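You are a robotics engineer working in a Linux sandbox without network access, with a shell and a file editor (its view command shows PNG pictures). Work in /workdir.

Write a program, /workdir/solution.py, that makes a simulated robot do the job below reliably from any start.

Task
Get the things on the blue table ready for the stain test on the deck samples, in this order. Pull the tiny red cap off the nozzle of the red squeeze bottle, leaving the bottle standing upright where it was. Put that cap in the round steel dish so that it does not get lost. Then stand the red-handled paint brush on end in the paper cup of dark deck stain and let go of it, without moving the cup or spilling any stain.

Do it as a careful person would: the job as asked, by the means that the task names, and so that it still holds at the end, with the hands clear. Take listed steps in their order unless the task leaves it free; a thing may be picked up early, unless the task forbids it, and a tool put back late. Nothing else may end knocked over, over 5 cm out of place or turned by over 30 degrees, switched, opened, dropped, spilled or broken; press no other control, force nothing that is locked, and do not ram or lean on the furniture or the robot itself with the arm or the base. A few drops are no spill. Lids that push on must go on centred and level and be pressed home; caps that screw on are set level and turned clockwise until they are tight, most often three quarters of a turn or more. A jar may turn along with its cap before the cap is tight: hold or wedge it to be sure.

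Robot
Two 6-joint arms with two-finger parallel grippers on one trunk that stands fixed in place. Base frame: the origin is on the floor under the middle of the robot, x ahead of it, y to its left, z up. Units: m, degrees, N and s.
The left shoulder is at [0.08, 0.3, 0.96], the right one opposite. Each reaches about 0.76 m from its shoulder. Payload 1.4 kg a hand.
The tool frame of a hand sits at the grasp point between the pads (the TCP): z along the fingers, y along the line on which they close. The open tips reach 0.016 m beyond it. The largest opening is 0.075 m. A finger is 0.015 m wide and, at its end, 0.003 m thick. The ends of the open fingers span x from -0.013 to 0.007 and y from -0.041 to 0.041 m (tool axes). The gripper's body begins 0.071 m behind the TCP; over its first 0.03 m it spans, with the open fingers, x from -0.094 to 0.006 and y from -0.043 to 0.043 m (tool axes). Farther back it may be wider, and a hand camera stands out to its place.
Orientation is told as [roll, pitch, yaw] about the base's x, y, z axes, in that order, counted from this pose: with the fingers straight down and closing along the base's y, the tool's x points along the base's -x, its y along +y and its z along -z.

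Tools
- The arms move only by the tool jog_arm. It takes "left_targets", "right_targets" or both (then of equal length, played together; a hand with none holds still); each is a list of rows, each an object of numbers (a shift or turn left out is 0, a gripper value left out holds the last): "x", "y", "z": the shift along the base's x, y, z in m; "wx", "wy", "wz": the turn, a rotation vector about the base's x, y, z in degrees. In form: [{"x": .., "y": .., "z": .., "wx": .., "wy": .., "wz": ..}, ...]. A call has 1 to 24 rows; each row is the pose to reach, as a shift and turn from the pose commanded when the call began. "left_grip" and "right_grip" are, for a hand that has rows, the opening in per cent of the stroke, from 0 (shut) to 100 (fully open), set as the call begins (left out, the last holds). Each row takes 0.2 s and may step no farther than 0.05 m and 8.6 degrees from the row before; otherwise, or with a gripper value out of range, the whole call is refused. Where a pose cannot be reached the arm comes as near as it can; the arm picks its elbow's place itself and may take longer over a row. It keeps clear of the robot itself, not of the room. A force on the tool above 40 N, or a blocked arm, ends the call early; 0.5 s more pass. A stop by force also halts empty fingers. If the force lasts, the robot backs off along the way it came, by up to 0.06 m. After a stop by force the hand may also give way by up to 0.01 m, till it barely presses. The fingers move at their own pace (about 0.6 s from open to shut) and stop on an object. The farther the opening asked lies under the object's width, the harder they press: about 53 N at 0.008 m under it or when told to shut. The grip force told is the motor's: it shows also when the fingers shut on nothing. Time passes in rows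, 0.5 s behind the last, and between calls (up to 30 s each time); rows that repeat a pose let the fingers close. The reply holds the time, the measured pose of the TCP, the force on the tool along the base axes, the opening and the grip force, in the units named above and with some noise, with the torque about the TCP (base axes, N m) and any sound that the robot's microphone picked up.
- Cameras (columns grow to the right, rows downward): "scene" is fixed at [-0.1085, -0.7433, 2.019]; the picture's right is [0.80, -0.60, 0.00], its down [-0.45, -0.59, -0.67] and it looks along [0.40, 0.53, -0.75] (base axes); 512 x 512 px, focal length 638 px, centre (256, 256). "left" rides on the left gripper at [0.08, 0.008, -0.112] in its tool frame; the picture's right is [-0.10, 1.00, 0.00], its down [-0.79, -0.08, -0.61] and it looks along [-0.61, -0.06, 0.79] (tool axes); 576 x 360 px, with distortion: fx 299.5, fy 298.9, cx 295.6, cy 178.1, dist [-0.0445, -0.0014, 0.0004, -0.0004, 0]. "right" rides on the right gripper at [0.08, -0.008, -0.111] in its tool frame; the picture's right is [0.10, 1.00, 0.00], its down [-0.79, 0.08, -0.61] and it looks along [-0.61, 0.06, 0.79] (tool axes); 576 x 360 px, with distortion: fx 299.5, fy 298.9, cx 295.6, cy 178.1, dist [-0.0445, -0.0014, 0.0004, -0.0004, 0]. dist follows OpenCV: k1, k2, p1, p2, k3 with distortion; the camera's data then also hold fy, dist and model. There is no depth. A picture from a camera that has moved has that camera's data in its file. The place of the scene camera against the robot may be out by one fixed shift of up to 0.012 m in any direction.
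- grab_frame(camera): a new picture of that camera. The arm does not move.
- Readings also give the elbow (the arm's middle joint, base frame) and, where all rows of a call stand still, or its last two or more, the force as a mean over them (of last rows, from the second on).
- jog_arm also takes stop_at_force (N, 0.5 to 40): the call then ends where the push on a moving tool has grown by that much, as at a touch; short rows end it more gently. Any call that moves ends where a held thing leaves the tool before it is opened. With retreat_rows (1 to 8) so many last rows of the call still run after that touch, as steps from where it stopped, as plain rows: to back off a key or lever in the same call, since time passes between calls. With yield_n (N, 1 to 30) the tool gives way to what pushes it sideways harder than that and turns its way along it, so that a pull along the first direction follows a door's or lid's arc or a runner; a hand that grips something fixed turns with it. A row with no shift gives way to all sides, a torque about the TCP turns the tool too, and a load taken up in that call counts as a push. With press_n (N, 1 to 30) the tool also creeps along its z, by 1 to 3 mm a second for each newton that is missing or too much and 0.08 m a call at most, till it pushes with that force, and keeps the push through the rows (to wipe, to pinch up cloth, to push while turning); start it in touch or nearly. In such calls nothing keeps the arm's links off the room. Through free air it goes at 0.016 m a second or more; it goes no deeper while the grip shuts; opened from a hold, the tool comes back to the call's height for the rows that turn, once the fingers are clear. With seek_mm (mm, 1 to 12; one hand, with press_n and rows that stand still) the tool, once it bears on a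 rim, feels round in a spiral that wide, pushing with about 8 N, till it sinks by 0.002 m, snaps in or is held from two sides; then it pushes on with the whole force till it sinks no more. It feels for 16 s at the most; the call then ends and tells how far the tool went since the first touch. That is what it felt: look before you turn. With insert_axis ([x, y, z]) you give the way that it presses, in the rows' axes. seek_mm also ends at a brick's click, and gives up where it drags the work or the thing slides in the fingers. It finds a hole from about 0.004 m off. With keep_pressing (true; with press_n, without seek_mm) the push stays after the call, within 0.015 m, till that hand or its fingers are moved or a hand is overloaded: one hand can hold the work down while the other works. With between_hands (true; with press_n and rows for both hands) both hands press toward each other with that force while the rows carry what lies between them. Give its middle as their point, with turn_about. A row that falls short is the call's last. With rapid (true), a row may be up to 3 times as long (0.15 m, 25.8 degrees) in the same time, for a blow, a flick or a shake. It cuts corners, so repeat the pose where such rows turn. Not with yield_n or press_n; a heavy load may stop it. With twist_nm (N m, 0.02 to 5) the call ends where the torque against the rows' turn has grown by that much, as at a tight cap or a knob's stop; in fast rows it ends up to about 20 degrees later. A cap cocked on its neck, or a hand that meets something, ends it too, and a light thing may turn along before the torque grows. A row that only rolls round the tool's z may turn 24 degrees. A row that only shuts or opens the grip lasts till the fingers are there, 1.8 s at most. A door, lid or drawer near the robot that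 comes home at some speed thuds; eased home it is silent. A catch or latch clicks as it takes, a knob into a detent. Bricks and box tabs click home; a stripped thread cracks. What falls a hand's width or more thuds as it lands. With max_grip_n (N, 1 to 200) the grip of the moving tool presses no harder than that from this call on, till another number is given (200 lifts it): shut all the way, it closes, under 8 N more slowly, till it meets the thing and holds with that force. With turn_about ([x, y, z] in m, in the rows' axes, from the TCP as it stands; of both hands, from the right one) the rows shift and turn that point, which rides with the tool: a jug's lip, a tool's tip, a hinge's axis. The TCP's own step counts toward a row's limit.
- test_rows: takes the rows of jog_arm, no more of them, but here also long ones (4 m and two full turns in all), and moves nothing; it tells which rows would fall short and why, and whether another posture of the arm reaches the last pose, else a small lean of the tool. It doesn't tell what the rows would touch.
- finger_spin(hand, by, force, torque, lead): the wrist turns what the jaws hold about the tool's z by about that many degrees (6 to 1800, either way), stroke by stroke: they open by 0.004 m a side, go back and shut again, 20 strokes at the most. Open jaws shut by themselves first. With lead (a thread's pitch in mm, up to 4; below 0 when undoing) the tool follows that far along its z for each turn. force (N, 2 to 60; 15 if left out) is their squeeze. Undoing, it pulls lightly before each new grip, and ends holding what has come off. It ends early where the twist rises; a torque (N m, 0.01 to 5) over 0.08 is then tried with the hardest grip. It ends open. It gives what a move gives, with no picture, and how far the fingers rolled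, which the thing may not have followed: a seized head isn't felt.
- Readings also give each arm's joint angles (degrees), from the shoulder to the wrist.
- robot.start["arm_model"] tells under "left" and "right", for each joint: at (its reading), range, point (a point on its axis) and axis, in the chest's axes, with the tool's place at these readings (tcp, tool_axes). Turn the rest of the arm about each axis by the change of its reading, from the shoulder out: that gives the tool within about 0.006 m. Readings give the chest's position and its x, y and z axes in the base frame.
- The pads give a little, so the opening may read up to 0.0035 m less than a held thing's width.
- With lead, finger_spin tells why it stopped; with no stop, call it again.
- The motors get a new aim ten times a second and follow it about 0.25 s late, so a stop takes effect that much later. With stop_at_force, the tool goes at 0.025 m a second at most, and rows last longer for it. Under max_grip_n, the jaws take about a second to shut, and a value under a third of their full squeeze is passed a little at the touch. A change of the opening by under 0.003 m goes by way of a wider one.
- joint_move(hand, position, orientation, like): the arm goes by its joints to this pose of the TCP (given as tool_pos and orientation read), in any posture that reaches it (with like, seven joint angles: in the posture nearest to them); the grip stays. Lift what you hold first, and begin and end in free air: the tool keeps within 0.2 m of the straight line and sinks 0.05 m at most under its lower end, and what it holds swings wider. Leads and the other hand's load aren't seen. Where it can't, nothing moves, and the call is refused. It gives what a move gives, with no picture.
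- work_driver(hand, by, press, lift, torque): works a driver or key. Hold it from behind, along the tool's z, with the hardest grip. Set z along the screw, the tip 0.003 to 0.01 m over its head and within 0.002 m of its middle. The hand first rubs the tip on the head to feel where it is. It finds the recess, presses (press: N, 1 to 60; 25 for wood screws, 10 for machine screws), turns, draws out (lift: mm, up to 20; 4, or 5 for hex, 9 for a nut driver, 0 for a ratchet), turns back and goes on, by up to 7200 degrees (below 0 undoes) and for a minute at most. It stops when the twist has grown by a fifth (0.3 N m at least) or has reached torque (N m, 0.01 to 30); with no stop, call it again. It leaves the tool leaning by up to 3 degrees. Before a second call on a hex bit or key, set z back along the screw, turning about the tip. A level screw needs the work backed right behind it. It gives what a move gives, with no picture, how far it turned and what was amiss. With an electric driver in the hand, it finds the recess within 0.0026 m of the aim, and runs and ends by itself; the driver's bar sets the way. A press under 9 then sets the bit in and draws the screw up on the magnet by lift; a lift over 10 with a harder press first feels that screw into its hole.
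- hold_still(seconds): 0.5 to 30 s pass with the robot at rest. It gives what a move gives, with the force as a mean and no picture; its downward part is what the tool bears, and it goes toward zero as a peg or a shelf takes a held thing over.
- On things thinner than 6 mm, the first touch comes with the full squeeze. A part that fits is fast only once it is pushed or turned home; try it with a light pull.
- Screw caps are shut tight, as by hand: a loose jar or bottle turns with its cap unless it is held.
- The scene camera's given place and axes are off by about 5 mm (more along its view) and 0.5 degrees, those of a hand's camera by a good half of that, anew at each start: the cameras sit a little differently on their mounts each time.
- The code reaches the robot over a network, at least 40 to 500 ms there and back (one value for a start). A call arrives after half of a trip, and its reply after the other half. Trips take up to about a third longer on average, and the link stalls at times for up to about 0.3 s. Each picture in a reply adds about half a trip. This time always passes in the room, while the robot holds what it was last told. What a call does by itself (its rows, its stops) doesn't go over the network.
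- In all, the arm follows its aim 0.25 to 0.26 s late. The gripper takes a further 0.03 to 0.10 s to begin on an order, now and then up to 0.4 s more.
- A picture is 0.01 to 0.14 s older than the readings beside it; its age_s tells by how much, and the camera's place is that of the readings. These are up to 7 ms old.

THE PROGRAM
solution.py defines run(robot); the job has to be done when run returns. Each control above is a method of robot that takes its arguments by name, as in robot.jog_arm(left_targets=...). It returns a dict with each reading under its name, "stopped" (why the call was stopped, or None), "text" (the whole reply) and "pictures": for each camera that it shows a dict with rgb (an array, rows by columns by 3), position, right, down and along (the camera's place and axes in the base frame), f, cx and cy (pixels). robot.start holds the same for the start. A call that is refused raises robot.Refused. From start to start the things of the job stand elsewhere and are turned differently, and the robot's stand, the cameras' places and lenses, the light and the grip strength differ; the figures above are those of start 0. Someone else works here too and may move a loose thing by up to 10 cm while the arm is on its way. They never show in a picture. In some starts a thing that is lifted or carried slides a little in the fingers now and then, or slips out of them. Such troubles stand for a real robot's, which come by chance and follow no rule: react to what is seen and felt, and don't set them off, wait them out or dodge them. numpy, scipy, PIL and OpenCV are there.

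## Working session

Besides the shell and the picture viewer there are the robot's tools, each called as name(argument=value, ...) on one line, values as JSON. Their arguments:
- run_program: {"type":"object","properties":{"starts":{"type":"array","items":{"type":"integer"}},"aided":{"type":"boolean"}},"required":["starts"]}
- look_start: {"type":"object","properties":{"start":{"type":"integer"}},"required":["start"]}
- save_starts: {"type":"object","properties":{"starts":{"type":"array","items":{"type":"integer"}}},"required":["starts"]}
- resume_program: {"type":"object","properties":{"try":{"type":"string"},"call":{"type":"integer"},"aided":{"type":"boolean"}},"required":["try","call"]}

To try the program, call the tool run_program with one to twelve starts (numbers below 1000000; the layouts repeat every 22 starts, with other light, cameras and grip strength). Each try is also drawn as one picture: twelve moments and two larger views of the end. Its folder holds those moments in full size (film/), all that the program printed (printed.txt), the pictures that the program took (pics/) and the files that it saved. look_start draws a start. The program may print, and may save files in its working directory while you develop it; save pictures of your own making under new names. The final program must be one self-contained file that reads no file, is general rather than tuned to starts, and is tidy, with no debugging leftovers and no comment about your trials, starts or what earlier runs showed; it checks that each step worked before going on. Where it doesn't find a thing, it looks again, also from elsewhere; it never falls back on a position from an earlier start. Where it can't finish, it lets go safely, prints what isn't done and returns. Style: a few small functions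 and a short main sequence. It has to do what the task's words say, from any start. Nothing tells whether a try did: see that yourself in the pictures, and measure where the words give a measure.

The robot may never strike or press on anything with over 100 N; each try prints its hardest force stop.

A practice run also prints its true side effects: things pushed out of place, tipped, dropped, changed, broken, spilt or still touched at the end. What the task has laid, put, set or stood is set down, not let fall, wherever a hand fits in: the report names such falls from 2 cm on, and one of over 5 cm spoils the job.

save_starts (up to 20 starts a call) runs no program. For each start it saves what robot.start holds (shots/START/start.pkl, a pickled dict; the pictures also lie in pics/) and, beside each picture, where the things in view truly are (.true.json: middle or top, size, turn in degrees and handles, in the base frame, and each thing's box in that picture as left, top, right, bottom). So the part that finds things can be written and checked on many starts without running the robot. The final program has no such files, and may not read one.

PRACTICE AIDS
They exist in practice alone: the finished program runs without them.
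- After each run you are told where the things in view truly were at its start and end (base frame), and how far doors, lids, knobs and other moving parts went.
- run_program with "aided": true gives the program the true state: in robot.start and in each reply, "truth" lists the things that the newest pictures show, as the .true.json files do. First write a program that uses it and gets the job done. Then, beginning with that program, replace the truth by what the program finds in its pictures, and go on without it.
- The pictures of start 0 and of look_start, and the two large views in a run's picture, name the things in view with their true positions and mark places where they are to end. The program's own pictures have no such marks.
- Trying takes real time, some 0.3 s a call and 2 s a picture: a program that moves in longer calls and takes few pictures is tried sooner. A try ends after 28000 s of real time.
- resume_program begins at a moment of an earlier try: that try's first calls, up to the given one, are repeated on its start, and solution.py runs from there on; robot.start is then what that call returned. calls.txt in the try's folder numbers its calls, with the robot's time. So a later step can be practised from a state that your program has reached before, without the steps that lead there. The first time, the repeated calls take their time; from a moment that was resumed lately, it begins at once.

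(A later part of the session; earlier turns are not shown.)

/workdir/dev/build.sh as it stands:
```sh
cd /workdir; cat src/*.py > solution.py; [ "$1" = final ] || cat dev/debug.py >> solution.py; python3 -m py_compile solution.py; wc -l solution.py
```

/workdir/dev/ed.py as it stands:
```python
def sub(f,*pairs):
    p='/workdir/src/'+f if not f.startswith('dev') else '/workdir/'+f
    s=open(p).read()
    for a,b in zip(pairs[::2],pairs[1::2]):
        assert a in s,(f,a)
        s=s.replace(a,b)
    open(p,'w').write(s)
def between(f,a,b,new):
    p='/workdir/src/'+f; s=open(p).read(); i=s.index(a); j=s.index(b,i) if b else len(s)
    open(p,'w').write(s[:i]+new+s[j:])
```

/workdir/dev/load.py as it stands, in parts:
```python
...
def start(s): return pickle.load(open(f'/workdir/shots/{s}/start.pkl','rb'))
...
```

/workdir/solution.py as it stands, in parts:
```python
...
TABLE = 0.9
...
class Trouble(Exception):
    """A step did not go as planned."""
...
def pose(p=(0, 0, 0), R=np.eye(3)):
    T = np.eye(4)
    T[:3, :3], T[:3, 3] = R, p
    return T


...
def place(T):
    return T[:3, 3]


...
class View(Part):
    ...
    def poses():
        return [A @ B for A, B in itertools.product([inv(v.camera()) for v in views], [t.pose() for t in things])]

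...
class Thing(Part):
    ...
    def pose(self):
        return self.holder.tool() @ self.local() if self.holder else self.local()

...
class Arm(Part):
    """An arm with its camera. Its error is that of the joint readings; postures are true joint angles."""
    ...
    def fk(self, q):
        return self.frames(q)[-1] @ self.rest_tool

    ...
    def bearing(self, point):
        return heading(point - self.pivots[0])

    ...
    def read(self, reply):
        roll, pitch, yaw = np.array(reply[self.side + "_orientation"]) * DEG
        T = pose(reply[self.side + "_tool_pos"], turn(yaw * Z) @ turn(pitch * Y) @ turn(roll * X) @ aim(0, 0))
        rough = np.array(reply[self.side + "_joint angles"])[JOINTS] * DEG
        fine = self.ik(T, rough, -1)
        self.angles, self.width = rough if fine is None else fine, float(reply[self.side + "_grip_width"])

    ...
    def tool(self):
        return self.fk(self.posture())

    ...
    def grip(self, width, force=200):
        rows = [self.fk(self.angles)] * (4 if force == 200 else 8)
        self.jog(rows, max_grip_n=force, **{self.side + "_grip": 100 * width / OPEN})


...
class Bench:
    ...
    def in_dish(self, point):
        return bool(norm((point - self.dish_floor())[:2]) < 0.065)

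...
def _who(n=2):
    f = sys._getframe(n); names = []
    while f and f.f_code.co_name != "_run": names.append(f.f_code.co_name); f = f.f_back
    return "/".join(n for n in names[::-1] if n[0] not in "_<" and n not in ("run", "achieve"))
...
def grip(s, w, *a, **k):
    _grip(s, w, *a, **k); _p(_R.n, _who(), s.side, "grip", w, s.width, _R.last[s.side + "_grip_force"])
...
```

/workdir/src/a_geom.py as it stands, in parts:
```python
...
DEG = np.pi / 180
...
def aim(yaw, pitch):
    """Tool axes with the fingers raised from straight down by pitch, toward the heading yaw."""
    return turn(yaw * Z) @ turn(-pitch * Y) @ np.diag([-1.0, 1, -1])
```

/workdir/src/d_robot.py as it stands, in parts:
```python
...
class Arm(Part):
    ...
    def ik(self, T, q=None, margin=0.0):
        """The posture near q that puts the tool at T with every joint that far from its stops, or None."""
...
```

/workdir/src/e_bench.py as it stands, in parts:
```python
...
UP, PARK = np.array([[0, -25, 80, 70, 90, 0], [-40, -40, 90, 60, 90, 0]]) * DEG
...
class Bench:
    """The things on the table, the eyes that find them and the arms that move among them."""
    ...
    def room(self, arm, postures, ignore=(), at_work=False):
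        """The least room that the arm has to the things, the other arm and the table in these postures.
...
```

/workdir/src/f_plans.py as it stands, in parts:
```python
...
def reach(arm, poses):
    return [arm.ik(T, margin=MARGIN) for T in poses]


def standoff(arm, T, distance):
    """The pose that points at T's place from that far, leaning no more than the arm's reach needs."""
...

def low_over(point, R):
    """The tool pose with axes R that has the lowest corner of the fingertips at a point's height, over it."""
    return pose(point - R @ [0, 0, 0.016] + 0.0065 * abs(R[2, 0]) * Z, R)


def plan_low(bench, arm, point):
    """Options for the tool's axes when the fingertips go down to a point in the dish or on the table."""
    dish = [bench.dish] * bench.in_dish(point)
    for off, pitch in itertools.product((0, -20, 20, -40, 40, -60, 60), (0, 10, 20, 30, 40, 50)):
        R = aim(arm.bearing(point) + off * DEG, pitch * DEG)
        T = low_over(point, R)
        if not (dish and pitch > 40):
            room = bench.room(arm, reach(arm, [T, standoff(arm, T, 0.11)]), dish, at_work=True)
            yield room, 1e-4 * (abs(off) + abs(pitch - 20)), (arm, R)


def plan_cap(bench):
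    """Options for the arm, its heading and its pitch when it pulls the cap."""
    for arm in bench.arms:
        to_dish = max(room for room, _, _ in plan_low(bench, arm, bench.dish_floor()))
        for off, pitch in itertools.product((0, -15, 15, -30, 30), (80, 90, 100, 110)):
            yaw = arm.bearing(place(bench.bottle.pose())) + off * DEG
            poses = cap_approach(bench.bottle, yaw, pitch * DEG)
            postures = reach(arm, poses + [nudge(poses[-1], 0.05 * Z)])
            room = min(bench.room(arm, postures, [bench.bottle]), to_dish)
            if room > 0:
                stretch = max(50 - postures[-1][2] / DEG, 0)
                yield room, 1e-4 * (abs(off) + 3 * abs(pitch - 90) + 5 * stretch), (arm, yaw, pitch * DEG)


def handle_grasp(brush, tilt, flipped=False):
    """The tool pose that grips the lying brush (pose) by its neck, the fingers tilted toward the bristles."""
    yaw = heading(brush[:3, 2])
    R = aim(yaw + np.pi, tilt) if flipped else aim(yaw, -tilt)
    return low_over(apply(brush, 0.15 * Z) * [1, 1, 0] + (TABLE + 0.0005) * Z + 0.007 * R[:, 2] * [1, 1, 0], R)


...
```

View /workdir/dev/s.jpg

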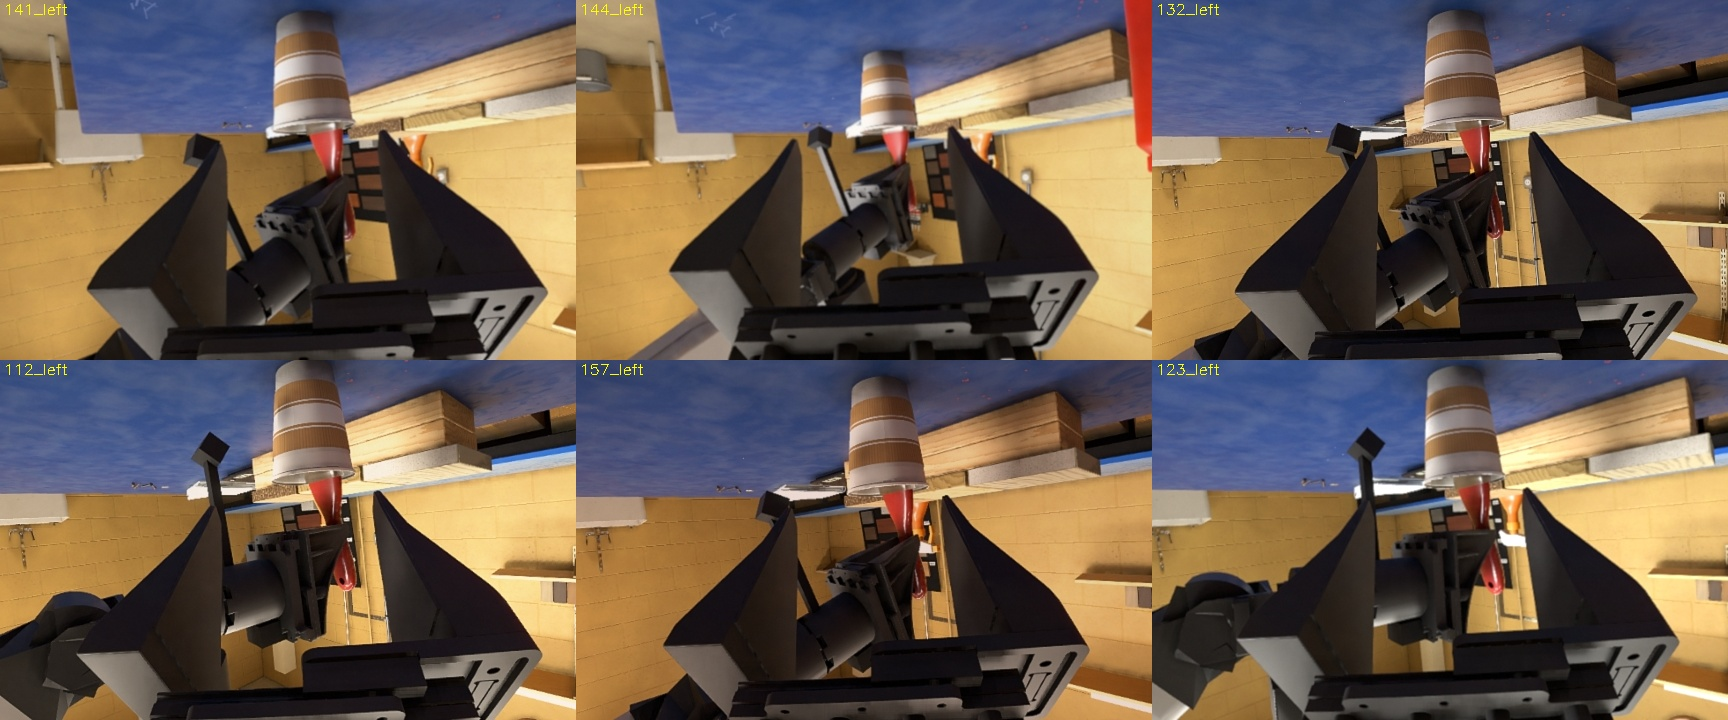

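```bash
cd /workdir && cat > dev/hook_drop.py <<'E'

_jog, _dropped = Arm.jog, []
def jog(s, poses, **k):
    who = _who()
    early = int(_R.start["left_tool_pos"][0] * 1e4) % 2
    due = who.endswith("pull_cap/move/move/follow") if early else who.startswith("put_cap_in_dish/travel")
    if s.load and s.load.name == "cap" and due and not _dropped:
        _dropped.append(1); half = len(poses) // 2 + 1
        _jog(s, poses[:half])
        for g in (30, 0): s.read(s.robot.jog_arm(**{s.side + "_targets": [{}] * 4, s.side + "_grip": g}))
        print("practice drop at", place(s.tool()).round(3))
        return _jog(s, [s.fk(s.angles)])
    return _jog(s, poses, **k)
Arm.jog = jog
E
sh dev/build.sh; cat dev/hook_drop.py >> solution.py; grep -c . solution.py
```

```text
1225 solution.py
1004
```

run_program(starts=[66,67,68,69,70,71])

```text
start 66: the program ran to its end; ended at 286 s after 160 calls; force stops 0; side effects: ketchup/cap was dropped, not set down; nozzle cap was let fall 23 cm into its place; picture: runs/037_start66/film.png
truly, at the start (base frame, m): red squeeze bottle middle [0.727, 0.015, 1.006], turned -180.0 degrees; nozzle cap middle [0.727, 0.015, 1.119], turned -180.0 degrees; steel parts dish middle [0.454, 0.183, 0.921], turned 121.0 degrees; paint brush middle [0.442, -0.085, 0.908], turned -28.0 degrees; stain cup top [0.634, -0.24, 0.905], turned 45.0 degrees
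truly, at the end (base frame, m): red squeeze bottle middle [0.728, 0.015, 0.995]; nozzle cap middle [0.688, 0.032, 0.906], turned -55.0 degrees; steel parts dish middle [0.454, 0.183, 0.921], turned 121.0 degrees; paint brush middle [0.442, -0.085, 0.908], turned -28.0 degrees; stain cup top [0.634, -0.24, 0.905], turned 45.0 degrees
truly, parts that move: drill direction switch slides from 0 (shut) to 6 (open) mm: 0 at the start, 0 to 0 on the way, 0 at the end; drill clutch ring turns from 0 (shut) to 330 (open) degrees: 210 at the start, 210 to 210 on the way, 210 at the end; drill trigger slides from 0 (shut) to 8 (open) mm: -0 at the start, -0 to -0 on the way, -0 at the end; drill chuck turns from 0 (shut) to 360 (open) degrees: 0 at the start, 0 to 0 on the way, 0 at the end
practice drop at [0.7  0.02 1.16]
at call 56: Could not yet pull the cap off the bottle: the cap slipped out of the fingers.
at call 80: Could not yet put the cap in the dish: no way to reach the cap.
at call 96: Could not yet put the cap in the dish: no way to reach the cap.
at call 112: Could not yet put the cap in the dish: no way to reach the cap.
at call 128: Could not yet put the cap in the dish: no way to reach the cap.
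at call 144: Could not yet put the cap in the dish: no way to reach the cap.
at call 160: Could not yet put the cap in the dish: no way to reach the cap.
Not done: put the cap in the dish, stand the brush in the cup.

start 67: the program ran to its end; ended at 168 s after 117 calls; force stops 0; side effects: ketchup/cap was dropped, not set down; nozzle cap was let fall 14 cm into its place; picture: runs/037_start67/film.png
truly, at the start (base frame, m): red squeeze bottle middle [0.579, 0.17, 1.006], turned -95.0 degrees; steel parts dish middle [0.37, 0.238, 0.921], turned -93.0 degrees; paint brush middle [0.447, 0.004, 0.908], turned -38.0 degrees; cup of deck stain middle [0.518, -0.217, 0.956], turned -170.0 degrees
truly, at the end (base frame, m): red squeeze bottle middle [0.579, 0.17, 1.006], turned -95.0 degrees; steel parts dish middle [0.37, 0.238, 0.921], turned -93.0 degrees; paint brush middle [0.546, -0.209, 1.01], turned -164.0 degrees; stain cup top [0.518, -0.217, 0.905], turned -170.0 degrees
truly, parts that move: drill chuck turns from 0 (shut) to 360 (open) degrees: 0 at the start, 0 to 0 on the way, 0 at the end; drill clutch ring turns from 0 (shut) to 330 (open) degrees: 210 at the start, 210 to 210 on the way, 210 at the end; drill direction switch slides from 0 (shut) to 6 (open) mm: 0 at the start, 0 to 0 on the way, 0 at the end; drill trigger slides from 0 (shut) to 8 (open) mm: -0 at the start, -0 to -0 on the way, -0 at the end
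practice drop at [0.38 0.22 1.07]
at call 50: Could not yet put the cap in the dish: the cap slipped out of the fingers.
All done.

start 68: the program ran to its end; ended at 274 s after 156 calls; force stops 0; side effects: ketchup/cap was dropped, not set down; picture: runs/037_start68/film.png
truly, at the start (base frame, m): red squeeze bottle middle [0.788, 0.303, 1.006], turned 23.0 degrees; steel parts dish middle [0.451, 0.174, 0.921], turned -96.0 degrees; paint brush middle [0.448, -0.069, 0.908], turned -129.0 degrees; cup of deck stain middle [0.647, -0.199, 0.956], turned -50.0 degrees
truly, at the end (base frame, m): red squeeze bottle middle [0.788, 0.303, 1.006], turned 23.0 degrees; nozzle cap middle [0.646, 0.156, 0.904], turned 5.0 degrees; steel parts dish middle [0.451, 0.174, 0.921], turned -96.0 degrees; paint brush middle [0.448, -0.069, 0.908], turned -129.0 degrees; stain cup top [0.647, -0.199, 0.905], turned -50.0 degrees
truly, parts that move: drill chuck turns from 0 (shut) to 360 (open) degrees: 0 at the start, 0 to 0 on the way, 0 at the end; drill clutch ring turns from 0 (shut) to 330 (open) degrees: 210 at the start, 210 to 210 on the way, 210 at the end; drill direction switch slides from 0 (shut) to 6 (open) mm: 0 at the start, 0 to 0 on the way, 0 at the end; drill trigger slides from 0 (shut) to 8 (open) mm: -0 at the start, -0 to -0 on the way, -0 at the end
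practice drop at [0.53 0.21 1.05]
at call 51: Could not yet put the cap in the dish: the cap slipped out of the fingers.
at call 89: Could not yet put the cap in the dish: the fingers missed the cap.
at call 108: Could not yet put the cap in the dish: no way to reach the cap.
at call 124: Could not yet put the cap in the dish: no way to reach the cap.
at call 140: Could not yet put the cap in the dish: no way to reach the cap.
at call 156: Could not yet put the cap in the dish: no way to reach the cap.
Not done: put the cap in the dish, stand the brush in the cup.

start 69: the program ran to its end; ended at 196 s after 121 calls; force stops 0; side effects: ketchup/cap was dropped, not set down; nozzle cap was let fall 14 cm into its place; picture: runs/037_start69/film.png
truly, at the start (base frame, m): red squeeze bottle middle [0.665, 0.147, 1.006], turned -76.0 degrees; nozzle cap middle [0.665, 0.147, 1.119], turned -76.0 degrees; steel parts dish middle [0.512, 0.15, 0.921], turned -69.0 degrees; paint brush middle [0.403, -0.072, 0.908], turned -114.0 degrees; stain cup top [0.552, -0.142, 0.905], turned 77.0 degrees
truly, at the end (base frame, m): red squeeze bottle middle [0.665, 0.147, 1.006], turned -76.0 degrees; nozzle cap middle [0.527, 0.163, 0.918], turned -110.0 degrees; steel parts dish middle [0.512, 0.15, 0.921], turned -69.0 degrees; paint brush middle [0.58, -0.133, 1.01], turned -162.0 degrees; stain cup top [0.552, -0.142, 0.905], turned 77.0 degrees
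truly, parts that move: drill chuck turns from 0 (shut) to 360 (open) degrees: 0 at the start, 0 to 0 on the way, 0 at the end; drill clutch ring turns from 0 (shut) to 330 (open) degrees: 210 at the start, 210 to 210 on the way, 210 at the end; drill direction switch slides from 0 (shut) to 6 (open) mm: 0 at the start, 0 to 0 on the way, 0 at the end; drill trigger slides from 0 (shut) to 8 (open) mm: -0 at the start, -0 to -0 on the way, -0 at the end
practice drop at [0.5  0.17 1.08]
at call 53: Could not yet put the cap in the dish: the cap slipped out of the fingers.
All done.

start 70: the program ran to its end; ended at 220 s after 153 calls; force stops 0; side effects: none; picture: runs/037_start70/film.png
truly, at the start (base frame, m): red squeeze bottle middle [0.723, 0.073, 1.006], turned 103.0 degrees; steel parts dish middle [0.381, 0.248, 0.921], turned -48.0 degrees; paint brush middle [0.4, -0.124, 0.908], turned -97.0 degrees; stain cup top [0.669, -0.198, 0.905], turned -17.0 degrees
truly, at the end (base frame, m): red squeeze bottle middle [0.723, 0.073, 1.006], turned 103.0 degrees; steel parts dish middle [0.381, 0.248, 0.921], turned -48.0 degrees; paint brush middle [0.697, -0.192, 1.01], turned -168.0 degrees; stain cup top [0.669, -0.198, 0.905], turned -17.0 degrees
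truly, parts that move: drill direction switch slides from 0 (shut) to 6 (open) mm: 0 at the start, 0 to 0 on the way, 0 at the end; drill clutch ring turns from 0 (shut) to 330 (open) degrees: 210 at the start, 210 to 210 on the way, 210 at the end; drill chuck turns from 0 (shut) to 360 (open) degrees: 0 at the start, 0 to 0 on the way, 0 at the end; drill trigger slides from 0 (shut) to 8 (open) mm: -0 at the start, -0 to -0 on the way, -0 at the end; stain remover spray trigger turns from 0 (shut) to 20 (open) degrees: -0 at the start, -0 to -0 on the way, -0 at the end
practice drop at [0.46 0.2  1.06]
at call 48: Could not yet put the cap in the dish: the cap slipped out of the fingers.
All done.

start 71: the program ran to its end; ended at 175 s after 119 calls; force stops 0; side effects: ketchup/cap was dropped, not set down; nozzle cap was let fall 13 cm into its place; picture: runs/037_start71/film.png
truly, at the start (base frame, m): red squeeze bottle middle [0.604, -0.018, 1.006], turned -77.0 degrees; nozzle cap middle [0.604, -0.018, 1.119], turned -77.0 degrees; steel parts dish middle [0.44, 0.014, 0.921], turned -155.0 degrees; paint brush middle [0.495, -0.246, 0.908], turned -138.0 degrees; stain cup top [0.526, -0.417, 0.905], turned -127.0 degrees; cup of deck stain middle [0.526, -0.417, 0.956], turned -127.0 degrees
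truly, at the end (base frame, m): red squeeze bottle middle [0.604, -0.018, 1.006], turned -77.0 degrees; nozzle cap middle [0.474, 0.016, 0.918], turned 113.0 degrees; steel parts dish middle [0.44, 0.014, 0.921], turned -155.0 degrees; paint brush middle [0.555, -0.423, 1.009], turned 167.0 degrees; stain cup top [0.526, -0.417, 0.905], turned -127.0 degrees; cup of deck stain middle [0.526, -0.417, 0.956], turned -127.0 degrees
truly, parts that move: drill clutch ring turns from 0 (shut) to 330 (open) degrees: 210 at the start, 210 to 210 on the way, 210 at the end; drill direction switch slides from 0 (shut) to 6 (open) mm: 0 at the start, 0 to 0 on the way, 0 at the end; drill chuck turns from 0 (shut) to 360 (open) degrees: 0 at the start, 0 to 0 on the way, 0 at the end; drill trigger slides from 0 (shut) to 8 (open) mm: -0 at the start, -0 to -0 on the way, -0 at the end
practice drop at [0.44 0.05 1.08]
at call 49: Could not yet put the cap in the dish: the cap slipped out of the fingers.
All done.
```

```bash
cd /workdir && grep -n "specks\|recover\|TROUBLE" runs/037_start68/trace.txt | cut -c1-420 | sed -n 1,52p; echo; grep -n "recover" runs/037_start70/trace.txt | cut -c1-250; grep -n "specks\|recover\|TROUBLE" runs/037_start66/trace.txt | cut -c1-420 | sed -n 1,18p
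```

```text
38:51 TROUBLE put_cap_in_dish/travel/follow/jog/jog the cap slipped out of the fingers
44:69 specks [([1.1962, -0.5383, 0.917], 0.0), ([1.4994, 0.1082, 0.917], 0.0), ([0.5908, 0.2009, 0.917], 1.0)]
45:69 specks [([0.5666, 0.1994, 0.917], 0.92)]
46:69 specks [([0.5627, 0.2042, 0.917], 0.79)]
47:69 specks [([0.5603, 0.2008, 0.917], 0.67)]
48:69 specks [([0.5786, 0.179, 0.917], 0.88), ([1.3791, -0.4296, 0.917], 0.0), ([1.3781, -0.4148, 0.917], 0.0), ([1.3913, -0.3698, 0.917], 0.0), ([1.3938, -0.313, 0.917], 0.0), ([1.3943, -0.1744, 0.917], 0.0)]
49:69 specks [([0.5718, 0.1674, 0.917], 0.92)]
50:69 specks [([0.574, 0.1792, 0.917], 0.67)]
51:69 specks [([1.2103, -0.5519, 0.904], 0.0), ([1.5177, 0.1036, 0.904], 0.0), ([0.5964, 0.1976, 0.904], 1.0)]
52:69 specks [([0.5845, 0.1976, 0.904], 0.92)]
53:69 specks [([0.5833, 0.1998, 0.904], 0.83)]
54:69 specks [([0.5817, 0.1981, 0.904], 0.71)]
55:69 specks [([0.5974, 0.1984, 0.904], 0.92), ([1.435, -0.4384, 0.904], 0.0), ([1.4339, -0.4229, 0.904], 0.0), ([1.4478, -0.3759, 0.904], 0.0), ([1.4504, -0.3165, 0.904], 0.0), ([1.4509, -0.1715, 0.904], 0.0)]
56:69 specks [([0.5933, 0.1903, 0.904], 0.92)]
57:69 specks [([0.596, 0.2002, 0.904], 0.67)]
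58:70 put_cap_in_dish/recover_cap/reach_down left grip 0.035 0.0349 0.0
59:73 specks [([0.5934, 0.1955, 0.904], 1.0)]
60:74 put_cap_in_dish/recover_cap/reach_down left calls 1 miss [ 1.3 -1.   0.6] [-0.5 -0.  -0.4] F [7.8, 0.7, 4.5] t 132.9 w 0.0349
61:76 specks [([0.5939, 0.1953, 0.904], 1.0)]
62:77 put_cap_in_dish/recover_cap/reach_down left calls 1 miss [-0.9 -1.6 -0.3] [ 0.2  0.4 -0.2] F [8.3, -0.5, 2.0] t 135.0 w 0.0349
63:79 specks [([0.5938, 0.1955, 0.904], 1.0)]
64:88 put_cap_in_dish/recover_cap/reach_down left calls 9 miss [ 1.4 -0.2  1.9] [-0.2 -0.5  0. ] F [-1.7, -0.6, 3.3] t 145.0 w 0.0348
65:89 put_cap_in_dish/recover_cap left grip 0 0.0003 0.0
66:89 TROUBLE put_cap_in_dish/recover_cap/take_hold the fingers missed the cap
72:108 specks [([1.1934, -0.5396, 0.917], 0.0), ([1.5004, 0.1074, 0.917], 0.0), ([0.6431, 0.146, 0.917], 1.0)]
73:108 specks [([0.6154, 0.1467, 0.917], 1.0)]
74:108 specks [([0.6115, 0.1509, 0.917], 1.0), ([1.4157, -0.7692, 0.917], 0.33)]
75:108 specks [([0.6092, 0.149, 0.917], 1.0)]
76:108 specks [([0.6287, 0.126, 0.917], 1.0)]
77:108 specks [([0.6217, 0.113, 0.917], 1.0)]
78:108 specks [([0.6275, 0.127, 0.917], 1.0)]
79:108 specks [([1.2075, -0.5532, 0.904], 0.0), ([1.5187, 0.1029, 0.904], 0.0), ([0.6495, 0.142, 0.904], 1.0)]
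80:108 specks [([0.6356, 0.1423, 0.904], 1.0)]
81:108 specks [([0.6343, 0.1439, 0.904], 1.0), ([1.4766, -0.8197, 0.904], 0.33)]
82:108 specks [([0.6328, 0.1439, 0.904], 1.0)]
83:108 specks [([0.6496, 0.143, 0.904], 1.0)]
84:108 specks [([0.6452, 0.1329, 0.904], 1.0)]
85:108 specks [([0.6523, 0.1456, 0.904], 1.0)]
86:108 TROUBLE put_cap_in_dish/recover_cap/choose no way to reach the cap
91:124 specks [([1.2057, -0.5482, 0.917], 0.0), ([1.499, 0.1078, 0.917], 0.0), ([0.6431, 0.146, 0.917], 1.0)]
92:124 specks [([0.6152, 0.1471, 0.917], 1.0)]
93:124 specks [([0.6116, 0.151, 0.917], 1.0)]
94:124 specks [([0.6098, 0.1483, 0.917], 1.0)]
95:124 specks [([0.6283, 0.1256, 0.917], 1.0), ([1.3823, -0.4073, 0.917], 0.0), ([1.3933, -0.1835, 0.917], 0.0)]
96:124 specks [([0.6228, 0.1151, 0.917], 1.0)]
97:124 specks [([0.6281, 0.1278, 0.917], 1.0)]
98:124 specks [([1.22, -0.5619, 0.904], 0.0), ([1.5174, 0.1032, 0.904], 0.0), ([0.6495, 0.142, 0.904], 1.0)]
99:124 specks [([0.6354, 0.1427, 0.904], 1.0)]
100:124 specks [([0.6342, 0.144, 0.904], 1.0)]
101:124 specks [([0.6334, 0.1431, 0.904], 1.0)]
102:124 specks [([0.6495, 0.1428, 0.904], 1.0), ([1.4388, -0.4151, 0.904], 0.0), ([1.4503, -0.1807, 0.904], 0.0)]
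103:124 specks [([0.6462, 0.135, 0.904], 1.0)]

57:67 put_cap_in_dish/recover_cap/reach_down left grip 0.035 0.0349 0.1
59:72 put_cap_in_dish/recover_cap/reach_down left calls 2 miss [ 0.   0.3 -2. ] [0.2 0.2 0.2] F [-4.5, 0.8, -0.1] t 116.4 w 0.0349
61:75 put_cap_in_dish/recover_cap/reach_down left calls 1 miss [-1.4  0.9 -1.6] [0.4 0.6 0.4] F [-9.9, 3.3, -2.8] t 117.9 w 0.0349
63:83 put_cap_in_dish/recover_cap/reach_down left calls 6 miss [0.  0.3 2. ] [-0.1 -0.2 -0.1] F [3.1, -3.2, 6.0] t 123.7 w 0.0349
64:84 put_cap_in_dish/recover_cap left grip 0 0.0077 39.1
40:56 TROUBLE pull_cap/move/move/follow/jog/jog the cap slipped out of the fingers
53:80 specks [([0.6857, 0.0157, 0.917], 0.83)]
54:80 specks [([0.7014, 0.0414, 0.917], 0.54)]
55:80 specks [([1.3423, -0.8731, 0.917], 0.29)]
56:80 specks []
57:80 specks [([0.8681, 0.1701, 0.917], 0.71)]
58:80 specks [([0.6611, 0.0085, 0.917], 0.75)]
59:80 specks []
60:80 specks [([0.6916, 0.0293, 0.904], 0.83)]
61:80 specks [([0.7253, 0.0321, 0.904], 0.5)]
62:80 specks [([1.4001, -0.9292, 0.904], 0.25)]
63:80 specks []
64:80 specks [([0.8995, 0.1887, 0.904], 0.71)]
65:80 specks [([0.6867, 0.0235, 0.904], 0.75)]
66:80 specks []
67:80 TROUBLE put_cap_in_dish/recover_cap/choose no way to reach the cap
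72:96 specks [([0.6857, 0.0157, 0.917], 0.83)]
73:96 specks []
```

```bash
cd /workdir && ls -d runs/0*start* | wc -l; grep -H "slipped\|moved" runs/0[0-2]*/printed.txt runs/03[0-6]*/printed.txt | cut -c1-170; echo; grep -l "thud" runs/*/trace.txt | while read f; do grep -H "thud" $f | cut -c1-250; done; python3 - <<'E'
import glob,re
for d in sorted(glob.glob('/workdir/runs/021_*')+glob.glob('/workdir/runs/03[36]_*')):
    L=[l for l in open(d+'/trace.txt') if "dip_brush/locate ['brush']" in l]
    if L: print(d[-11:], L[0].split('(array')[1:] )
E
```

```text
72
runs/009_start1/printed.txt:trouble at 65 the brush has been moved
runs/009_start1/printed.txt:    raise Trouble(f"the {thing.name} has been moved")
runs/009_start1/printed.txt:<run_path>.Trouble: the brush has been moved
runs/012_start44/printed.txt:at call 58: Could not yet pull the cap off the bottle: the cap slipped out of the fingers.
runs/012_start46/printed.txt:at call 79: Could not yet pull the cap off the bottle: the cap slipped out of the fingers.
runs/012_start50/printed.txt:at call 68: Could not yet pull the cap off the bottle: the cap slipped out of the fingers.
runs/012_start52/printed.txt:at call 56: Could not yet pull the cap off the bottle: the cap slipped out of the fingers.
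runs/012_start52/printed.txt:at call 113: Could not yet stand the brush in the cup: the brush slipped out of the fingers.
runs/021_start66/printed.txt:at call 99: Could not yet stand the brush in the cup: the brush has been moved.
runs/021_start67/printed.txt:at call 81: Could not yet stand the brush in the cup: the brush has been moved.
runs/021_start70/printed.txt:at call 70: Could not yet stand the brush in the cup: the brush has been moved.
runs/021_start74/printed.txt:at call 127: Could not yet stand the brush in the cup: the brush slipped out of the fingers.
runs/021_start77/printed.txt:at call 66: Could not yet stand the brush in the cup: the brush has been moved.
runs/021_start78/printed.txt:at call 66: Could not yet stand the brush in the cup: the brush has been moved.
runs/033_start88/printed.txt:at call 191: Could not yet stand the brush in the cup: the cup has been moved.
runs/036_start88/printed.txt:at call 69: Could not yet stand the brush in the cup: the brush has been moved.

runs/012_start44/trace.txt:58 !! stand_clear/lift/follow/jog {'stopped': 'stopped in row 9 (left hand): the held thing left the tool; the commanded pose is now the measured one', 'heard': 'pop, thud'}
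runs/012_start46/trace.txt:60 !! pull_cap/grip/grip/jog {'heard': 'thud'}
runs/012_start50/trace.txt:52 !! pull_cap/grip/grip/jog {'heard': 'thud'}
runs/037_start66/trace.txt:54 !! pull_cap/move/move/follow/jog {'heard': 'thud'}
runs/037_start67/trace.txt:48 !! put_cap_in_dish/travel/follow/jog {'heard': 'thud'}
runs/037_start68/trace.txt:49 !! put_cap_in_dish/travel/follow/jog {'heard': 'thud'}
runs/037_start69/trace.txt:51 !! put_cap_in_dish/travel/follow/jog {'heard': 'thud'}
runs/037_start70/trace.txt:46 !! put_cap_in_dish/travel/follow/jog {'heard': 'thud'}
runs/037_start71/trace.txt:47 !! put_cap_in_dish/travel/follow/jog {'heard': 'thud'}
021_start66 ['([-0.9, -1.1,  1.3]), array([-1.2, -0.1, -0.3]))\n']
021_start67 ['([ 0. ,  0.3, -2.4]), array([4.9, 0.6, 2.2]))\n']
021_start68 ['([ 0.7, -2.1,  1.3]), array([ 1. ,  0.1, -1.2]))\n']
021_start69 ['([ 1.2, -2.4,  8.7]), array([-2.1, -2.4, -1.8]))\n']
021_start70 ['([ 0.8, -0.3, -1.7]), array([2.4, 1. , 0.5]))\n']
021_start71 ['([-0.7,  1. , -1.8]), array([1.4, 0.4, 0. ]))\n']
021_start72 ['([ 1. ,  0.2, -2.1]), array([ 1.2,  0.7, -0.1]))\n']
021_start73 ['([-1.2, -1.2,  2.9]), array([ 0.6, -0.7, -0.9]))\n']
021_start74 ['([-1.3,  0.4,  1.7]), array([-2.2, -0.2, -0. ]))\n']
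021_start76 ['([-0.2, -1.4,  2.4]), array([ 0.3, -0.1, -0.2]))\n']
021_start77 ['([ 0.4, -1.5, -2.8]), array([-0.8,  1.3, -0.5]))\n']
021_start78 ['([-0.7,  0.1, -1.3]), array([0.3, 0.4, 0.4]))\n']
033_start79 ['([ 0.7,  1.1, -0.6]), array([-0.4,  0.6,  0.5]))\n']
033_start80 ['([0.3, 0.5, 2.4]), array([-1.3, -0.2, -0.2]))\n']
033_start81 ['([-0.2, -0.2, -1.1]), array([ 0.1,  0.8, -0.4]))\n']
033_start82 ['([-0. ,  1.5,  0.1]), array([0.7, 0.3, 0.2]))\n']
033_start83 ['([ 0.8, -0.1, -0.2]), array([-0.2,  0.4, -0.5]))\n']
033_start85 ['([-0.5, -0.7,  0.2]), array([-0.9,  0.3, -0.5]))\n']
033_start86 ['([-0.2,  0.9,  0.5]), array([ 0.2, -0. ,  0.2]))\n']
033_start87 ['([-0.8, -0.3,  0.6]), array([1.2, 0.2, 0.1]))\n']
033_start88 ['([ 1.8, -0.9, -3.1]), array([ 0. ,  1.2, -0.4]))\n']
033_start90 ['([ 0.2, -4.4,  3.4]), array([ 0. , -0.6, -2.6]))\n']
036_start74 ['([-0.8, -0.2,  3.8]), array([-1.6, -1.3, -0.7]))\n']
036_start80 ['([0.1, 0.9, 1.8]), array([-1.1, -0. ,  0.1]))\n']
036_start81 ['([-0.2,  0.4, -2.1]), array([-0.2,  1.2, -0.3]))\n']
036_start84 ['([ 0.4,  0.5, -5.6]), array([ 2.3,  2.1, -0.2]))\n']
036_start88 ['([ 0.9,  0.6, -1.6]), array([0.1, 0.8, 0. ]))\n']
036_start90 ['([0.2, 1.3, 2.9]), array([ 1.1, -0.4,  0.3]))\n']
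```

```bash
cd /workdir && cat > dev/t16.py <<'E'
exec(open('/workdir/dev/load.py').read())
class Rb:
    def __init__(s): s.start=start(0)
b=Bench(Rb()); a=b.arms[0]; b.arms[1].angles=PARK; a.width=.035
for pitch in (0,20,30,40,45,50,55,60):
    for margin in (6,2):
        best=0
        for r in np.arange(.3,.8,.005):
            p=np.array([.08+r,.3,.9]); T=low_over(p,aim(0,pitch*DEG)); q=a.ik(T,margin=margin*DEG)
            if q is not None: best=r; room=b.room(a,[q],at_work=True); qq=q
        print(pitch,margin,round(best,3),round(room,4),(qq/DEG).round())
print(a.limits/DEG)
E
python3 dev/t16.py
```

```text
0 6 0.405 0.071 [ 0. 49. 50. 81. 90.  0.]
0 2 0.415 0.071 [ 0. 52. 43. 84. 90.  0.]
20 6 0.52 0.0691 [ 0. 62. 26. 73. 90.  0.]
20 2 0.52 0.0691 [ 0. 62. 26. 73. 90.  0.]
30 6 0.57 0.0481 [ 0. 65. 21. 64. 90.  0.]
30 2 0.57 0.0481 [ 0. 65. 21. 64. 90.  0.]
40 6 0.615 0.0248 [ 0. 64. 27. 48. 90.  0.]
40 2 0.615 0.0248 [ 0. 64. 27. 48. 90.  0.]
45 6 0.64 0.0125 [ 0. 68. 23. 44. 90.  0.]
45 2 0.64 0.0125 [ 0. 68. 23. 44. 90.  0.]
50 6 0.66 -0.0 [ 0. 67. 28. 35. 90.  0.]
50 2 0.66 -0.0 [ 0. 67. 28. 35. 90.  0.]
55 6 0.68 -0.0128 [ 0. 68. 29. 28. 90.  0.]
55 2 0.68 -0.0128 [ 0. 68. 29. 28. 90.  0.]
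60 6 0.7 -0.0257 [ 0. 71. 28. 22. 90.  0.]
60 2 0.7 -0.0257 [ 0. 71. 28. 22. 90.  0.]
[[-148.  173.]
 [ -88.  118.]
 [   2.  175.]
 [ -88.   88.]
 [   2.  178.]
 [-118.  118.]]
```

```bash
cd /workdir && python3 - <<'E'
exec(open('dev/ed.py').read())
between('f_plans.py','def low_over','def plan_cap','''def low_over(point, R):
    """The tool pose with axes R that has the lowest corner of the fingertips at a point, for a low grip."""
    return pose(point - R @ [0, 0, 0.016] + 0.0065 * abs(R[2, 0]) * Z + 0.007 * R[:, 2] * [1, 1, 0], R)


def plan_low(bench, arm, point):
    """Options for the tool's axes when the fingertips go down to a point in the dish or on the table."""
    dish = [bench.dish] * bench.in_dish(point)
    for off, pitch in itertools.product(range(-80, 81, 20), (0, 10, 20, 30, 40) if dish else (0, 15, 28, 37, 44)):
        R = aim(arm.bearing(point) + off * DEG, pitch * DEG)
        T = low_over(point, R)
        room = bench.room(arm, reach(arm, [T, standoff(arm, T, 0.11)]), dish, at_work=True)
        yield room, 1e-4 * (abs(off) + abs(pitch - 20)), (arm, R)


''')
sub('f_plans.py','''(TABLE + 0.0005) * Z + 0.007 * R[:, 2] * [1, 1, 0], R)''','''(TABLE + 0.0005) * Z, R)''')
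E
cat > dev/hook_drop.py <<'E'

_jog, _dropped = Arm.jog, []
def jog(s, poses, **k):
    who = _who()
    if s.load and s.load.name == "cap" and who.startswith("put_cap_in_dish/travel") and not _dropped:
        _dropped.append(1)
        for g in (30, 0): s.read(s.robot.jog_arm(**{s.side + "_targets": [{}] * 4, s.side + "_grip": g}))
        print("practice drop at", place(s.tool()).round(3))
        return _jog(s, [s.fk(s.angles)])
    return _jog(s, poses, **k)
Arm.jog = jog
_watch = Bench.watch
def watch(b, thing, arm, **k):
    if thing is b.cup: raise Trouble("practice: cup not seen")
    return _watch(b, thing, arm, **k)
Bench.watch = watch
E
sh dev/build.sh; cat dev/hook_drop.py >> solution.py
```

```text
1224 solution.py
```

run_program(starts=[66,68,71,76,77,78])

```text
start 66: the program ran to its end; ended at 343 s after 168 calls; force stops 0; side effects: none; picture: runs/038_start66/film.png
truly, at the start (base frame, m): red squeeze bottle middle [0.727, 0.015, 1.006], turned -180.0 degrees; nozzle cap middle [0.727, 0.015, 1.119], turned -180.0 degrees; steel parts dish middle [0.454, 0.183, 0.921], turned 121.0 degrees; paint brush middle [0.442, -0.085, 0.908], turned -28.0 degrees; stain cup top [0.634, -0.24, 0.905], turned 45.0 degrees
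truly, at the end (base frame, m): red squeeze bottle middle [0.727, 0.015, 1.006], turned 180.0 degrees; nozzle cap middle [0.44, 0.185, 0.918], turned 57.0 degrees; steel parts dish middle [0.454, 0.183, 0.921], turned 121.0 degrees; paint brush middle [0.469, -0.243, 0.908], turned 90.0 degrees; stain cup top [0.634, -0.24, 0.905], turned 45.0 degrees
truly, parts that move: drill direction switch slides from 0 (shut) to 6 (open) mm: 0 at the start, 0 to 0 on the way, 0 at the end; drill clutch ring turns from 0 (shut) to 330 (open) degrees: 210 at the start, 210 to 210 on the way, 210 at the end; drill trigger slides from 0 (shut) to 8 (open) mm: -0 at the start, -0 to -0 on the way, -0 at the end; drill chuck turns from 0 (shut) to 360 (open) degrees: 0 at the start, 0 to 0 on the way, 0 at the end
practice drop at [0.57 0.08 1.13]
at call 51: Could not yet put the cap in the dish: the cap slipped out of the fingers.
at call 120: Could not yet stand the brush in the cup: practice: cup not seen.
at call 128: Could not yet stand the brush in the cup: practice: cup not seen.
at call 135: Could not yet stand the brush in the cup: practice: cup not seen.
at call 143: Could not yet stand the brush in the cup: practice: cup not seen.
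at call 150: Could not yet stand the brush in the cup: practice: cup not seen.
at call 158: Could not yet stand the brush in the cup: practice: cup not seen.
Not done: stand the brush in the cup.

start 68: the program ran to its end; ended at 341 s after 172 calls; force stops 0; side effects: none; picture: runs/038_start68/film.png
truly, at the start (base frame, m): red squeeze bottle middle [0.788, 0.303, 1.006], turned 23.0 degrees; steel parts dish middle [0.451, 0.174, 0.921], turned -96.0 degrees; paint brush middle [0.448, -0.069, 0.908], turned -129.0 degrees; cup of deck stain middle [0.647, -0.199, 0.956], turned -50.0 degrees
truly, at the end (base frame, m): red squeeze bottle middle [0.788, 0.303, 1.006], turned 23.0 degrees; nozzle cap middle [0.437, 0.172, 0.918], turned -94.0 degrees; steel parts dish middle [0.451, 0.174, 0.921], turned -96.0 degrees; paint brush middle [0.477, -0.183, 0.908], turned 93.0 degrees; stain cup top [0.647, -0.199, 0.905], turned -50.0 degrees
truly, parts that move: drill chuck turns from 0 (shut) to 360 (open) degrees: 0 at the start, 0 to 0 on the way, 0 at the end; drill clutch ring turns from 0 (shut) to 330 (open) degrees: 210 at the start, 210 to 210 on the way, 210 at the end; drill direction switch slides from 0 (shut) to 6 (open) mm: 0 at the start, 0 to 0 on the way, 0 at the end; drill trigger slides from 0 (shut) to 8 (open) mm: -0 at the start, -0 to -0 on the way, -0 at the end
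practice drop at [0.63 0.29 1.13]
at call 50: Could not yet put the cap in the dish: the cap slipped out of the fingers.
at call 108: Could not yet stand the brush in the cup: the brush has been moved.
at call 130: Could not yet stand the brush in the cup: practice: cup not seen.
at call 137: Could not yet stand the brush in the cup: practice: cup not seen.
at call 144: Could not yet stand the brush in the cup: practice: cup not seen.
at call 152: Could not yet stand the brush in the cup: practice: cup not seen.
at call 160: Could not yet stand the brush in the cup: practice: cup not seen.
Not done: stand the brush in the cup.

start 71: the program ran to its end; ended at 347 s after 187 calls; force stops 0; side effects: none; picture: runs/038_start71/film.png
truly, at the start (base frame, m): red squeeze bottle middle [0.604, -0.018, 1.006], turned -77.0 degrees; nozzle cap middle [0.604, -0.018, 1.119], turned -77.0 degrees; steel parts dish middle [0.44, 0.014, 0.921], turned -155.0 degrees; paint brush middle [0.495, -0.246, 0.908], turned -138.0 degrees; stain cup top [0.526, -0.417, 0.905], turned -127.0 degrees; cup of deck stain middle [0.526, -0.417, 0.956], turned -127.0 degrees
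truly, at the end (base frame, m): red squeeze bottle middle [0.604, -0.018, 1.006], turned -77.0 degrees; nozzle cap middle [0.435, 0.018, 0.92], turned -66.0 degrees; steel parts dish middle [0.44, 0.014, 0.921], turned -155.0 degrees; paint brush middle [0.466, -0.302, 0.908], turned -133.0 degrees; cup of deck stain middle [0.526, -0.417, 0.956], turned -127.0 degrees
truly, parts that move: drill clutch ring turns from 0 (shut) to 330 (open) degrees: 210 at the start, 210 to 210 on the way, 210 at the end; drill direction switch slides from 0 (shut) to 6 (open) mm: 0 at the start, 0 to 0 on the way, 0 at the end; drill chuck turns from 0 (shut) to 360 (open) degrees: 0 at the start, 0 to 0 on the way, 0 at the end; drill trigger slides from 0 (shut) to 8 (open) mm: -0 at the start, -0 to -0 on the way, -0 at the end
practice drop at [0.46 0.07 1.12]
at call 48: Could not yet put the cap in the dish: the cap slipped out of the fingers.
at call 107: Could not yet stand the brush in the cup: the brush slipped out of the fingers.
at call 146: Could not yet stand the brush in the cup: practice: cup not seen.
at call 153: Could not yet stand the brush in the cup: practice: cup not seen.
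at call 161: Could not yet stand the brush in the cup: practice: cup not seen.
at call 169: Could not yet stand the brush in the cup: practice: cup not seen.
at call 177: Could not yet stand the brush in the cup: practice: cup not seen.
Not done: stand the brush in the cup.

start 76: the program ran to its end; ended at 278 s after 135 calls; force stops 0; side effects: ketchup/cap was dropped, not set down; nozzle cap was let fall 19 cm into its place; picture: runs/038_start76/film.png
truly, at the start (base frame, m): red squeeze bottle middle [0.704, 0.296, 1.006], turned -103.0 degrees; nozzle cap middle [0.704, 0.296, 1.119], turned -103.0 degrees; steel parts dish middle [0.525, 0.231, 0.921], turned 172.0 degrees; paint brush middle [0.377, -0.138, 0.908], turned 105.0 degrees; stain cup top [0.578, -0.197, 0.905], turned -7.0 degrees; cup of deck stain middle [0.578, -0.197, 0.956], turned -7.0 degrees
truly, at the end (base frame, m): red squeeze bottle middle [0.704, 0.296, 1.006], turned -103.0 degrees; nozzle cap middle [0.511, 0.177, 0.918], turned 139.0 degrees; steel parts dish middle [0.525, 0.231, 0.921], turned 172.0 degrees; paint brush middle [0.372, -0.191, 0.908], turned 91.0 degrees; stain cup top [0.578, -0.197, 0.905], turned -7.0 degrees
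truly, parts that move: drill chuck turns from 0 (shut) to 360 (open) degrees: 0 at the start, 0 to 0 on the way, 0 at the end; drill clutch ring turns from 0 (shut) to 330 (open) degrees: 210 at the start, 210 to 210 on the way, 210 at the end; drill direction switch slides from 0 (shut) to 6 (open) mm: 0 at the start, 0 to 0 on the way, 0 at the end; drill trigger slides from 0 (shut) to 8 (open) mm: -0 at the start, -0 to -0 on the way, -0 at the end
practice drop at [0.55 0.28 1.13]
at call 56: Could not yet put the cap in the dish: the cap slipped out of the fingers.
at call 82: Could not yet stand the brush in the cup: the brush has been moved.
at call 102: Could not yet stand the brush in the cup: practice: cup not seen.
at call 108: Could not yet stand the brush in the cup: practice: cup not seen.
at call 114: Could not yet stand the brush in the cup: practice: cup not seen.
at call 119: Could not yet stand the brush in the cup: practice: cup not seen.
at call 125: Could not yet stand the brush in the cup: practice: cup not seen.
Not done: stand the brush in the cup.

start 77: the program ran to its end; ended at 284 s after 144 calls; force stops 0; side effects: none; picture: runs/038_start77/film.png
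truly, at the start (base frame, m): red squeeze bottle middle [0.801, 0.212, 1.006], turned -88.0 degrees; nozzle cap middle [0.801, 0.212, 1.119], turned -88.0 degrees; steel parts dish middle [0.42, 0.071, 0.921], turned -146.0 degrees; paint brush middle [0.508, -0.166, 0.908], turned -144.0 degrees; stain cup top [0.697, -0.241, 0.905], turned -149.0 degrees; cup of deck stain middle [0.697, -0.241, 0.956], turned -149.0 degrees
truly, at the end (base frame, m): red squeeze bottle middle [0.801, 0.212, 1.006], turned -88.0 degrees; nozzle cap middle [0.438, 0.061, 0.918], turned -136.0 degrees; steel parts dish middle [0.42, 0.071, 0.921], turned -146.0 degrees; paint brush middle [0.508, -0.166, 0.908], turned -144.0 degrees; stain cup top [0.697, -0.241, 0.905], turned -149.0 degrees
truly, parts that move: drill chuck turns from 0 (shut) to 360 (open) degrees: 0 at the start, 0 to 0 on the way, 0 at the end; drill clutch ring turns from 0 (shut) to 330 (open) degrees: 210 at the start, 210 to 210 on the way, 210 at the end; drill direction switch slides from 0 (shut) to 6 (open) mm: 0 at the start, 0 to 0 on the way, 0 at the end
practice drop at [0.64 0.24 1.12]
at call 48: Could not yet put the cap in the dish: the cap slipped out of the fingers.
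at call 98: Could not yet stand the brush in the cup: the right arm does not reach.
at call 107: Could not yet stand the brush in the cup: the right arm does not reach.
at call 116: Could not yet stand the brush in the cup: the right arm does not reach.
at call 125: Could not yet stand the brush in the cup: the right arm does not reach.
at call 134: Could not yet stand the brush in the cup: the right arm does not reach.
at call 143: Could not yet stand the brush in the cup: the right arm does not reach.
Not done: stand the brush in the cup.

start 78: the program ran to its end; ended at 334 s after 164 calls; force stops 0; side effects: ketchup/cap was dropped, not set down; nozzle cap was let fall 18 cm into its place; picture: runs/038_start78/film.png
truly, at the start (base frame, m): red squeeze bottle middle [0.654, 0.133, 1.006], turned -92.0 degrees; steel parts dish middle [0.455, 0.199, 0.921], turned -87.0 degrees; paint brush middle [0.43, -0.055, 0.908], turned 110.0 degrees; cup of deck stain middle [0.686, -0.322, 0.956], turned -122.0 degrees
truly, at the end (base frame, m): red squeeze bottle middle [0.654, 0.133, 1.006], turned -92.0 degrees; nozzle cap middle [0.449, 0.207, 0.918], turned 151.0 degrees; steel parts dish middle [0.455, 0.199, 0.921], turned -87.0 degrees; paint brush middle [0.476, -0.293, 0.908], turned 90.0 degrees; stain cup top [0.686, -0.322, 0.905], turned -122.0 degrees
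truly, parts that move: drill chuck turns from 0 (shut) to 360 (open) degrees: 0 at the start, 0 to 0 on the way, 0 at the end; drill clutch ring turns from 0 (shut) to 330 (open) degrees: 210 at the start, 210 to 210 on the way, 210 at the end; drill direction switch slides from 0 (shut) to 6 (open) mm: 0 at the start, 0 to 0 on the way, 0 at the end; drill trigger slides from 0 (shut) to 8 (open) mm: -0 at the start, -0 to -0 on the way, -0 at the end
at call 45: Could not yet pull the cap off the bottle: the cap did not come off.
practice drop at [0.49 0.17 1.13]
at call 75: Could not yet put the cap in the dish: the cap slipped out of the fingers.
at call 117: Could not yet stand the brush in the cup: practice: cup not seen.
at call 124: Could not yet stand the brush in the cup: practice: cup not seen.
at call 132: Could not yet stand the brush in the cup: practice: cup not seen.
at call 139: Could not yet stand the brush in the cup: practice: cup not seen.
at call 147: Could not yet stand the brush in the cup: practice: cup not seen.
at call 154: Could not yet stand the brush in the cup: practice: cup not seen.
Not done: stand the brush in the cup.
```

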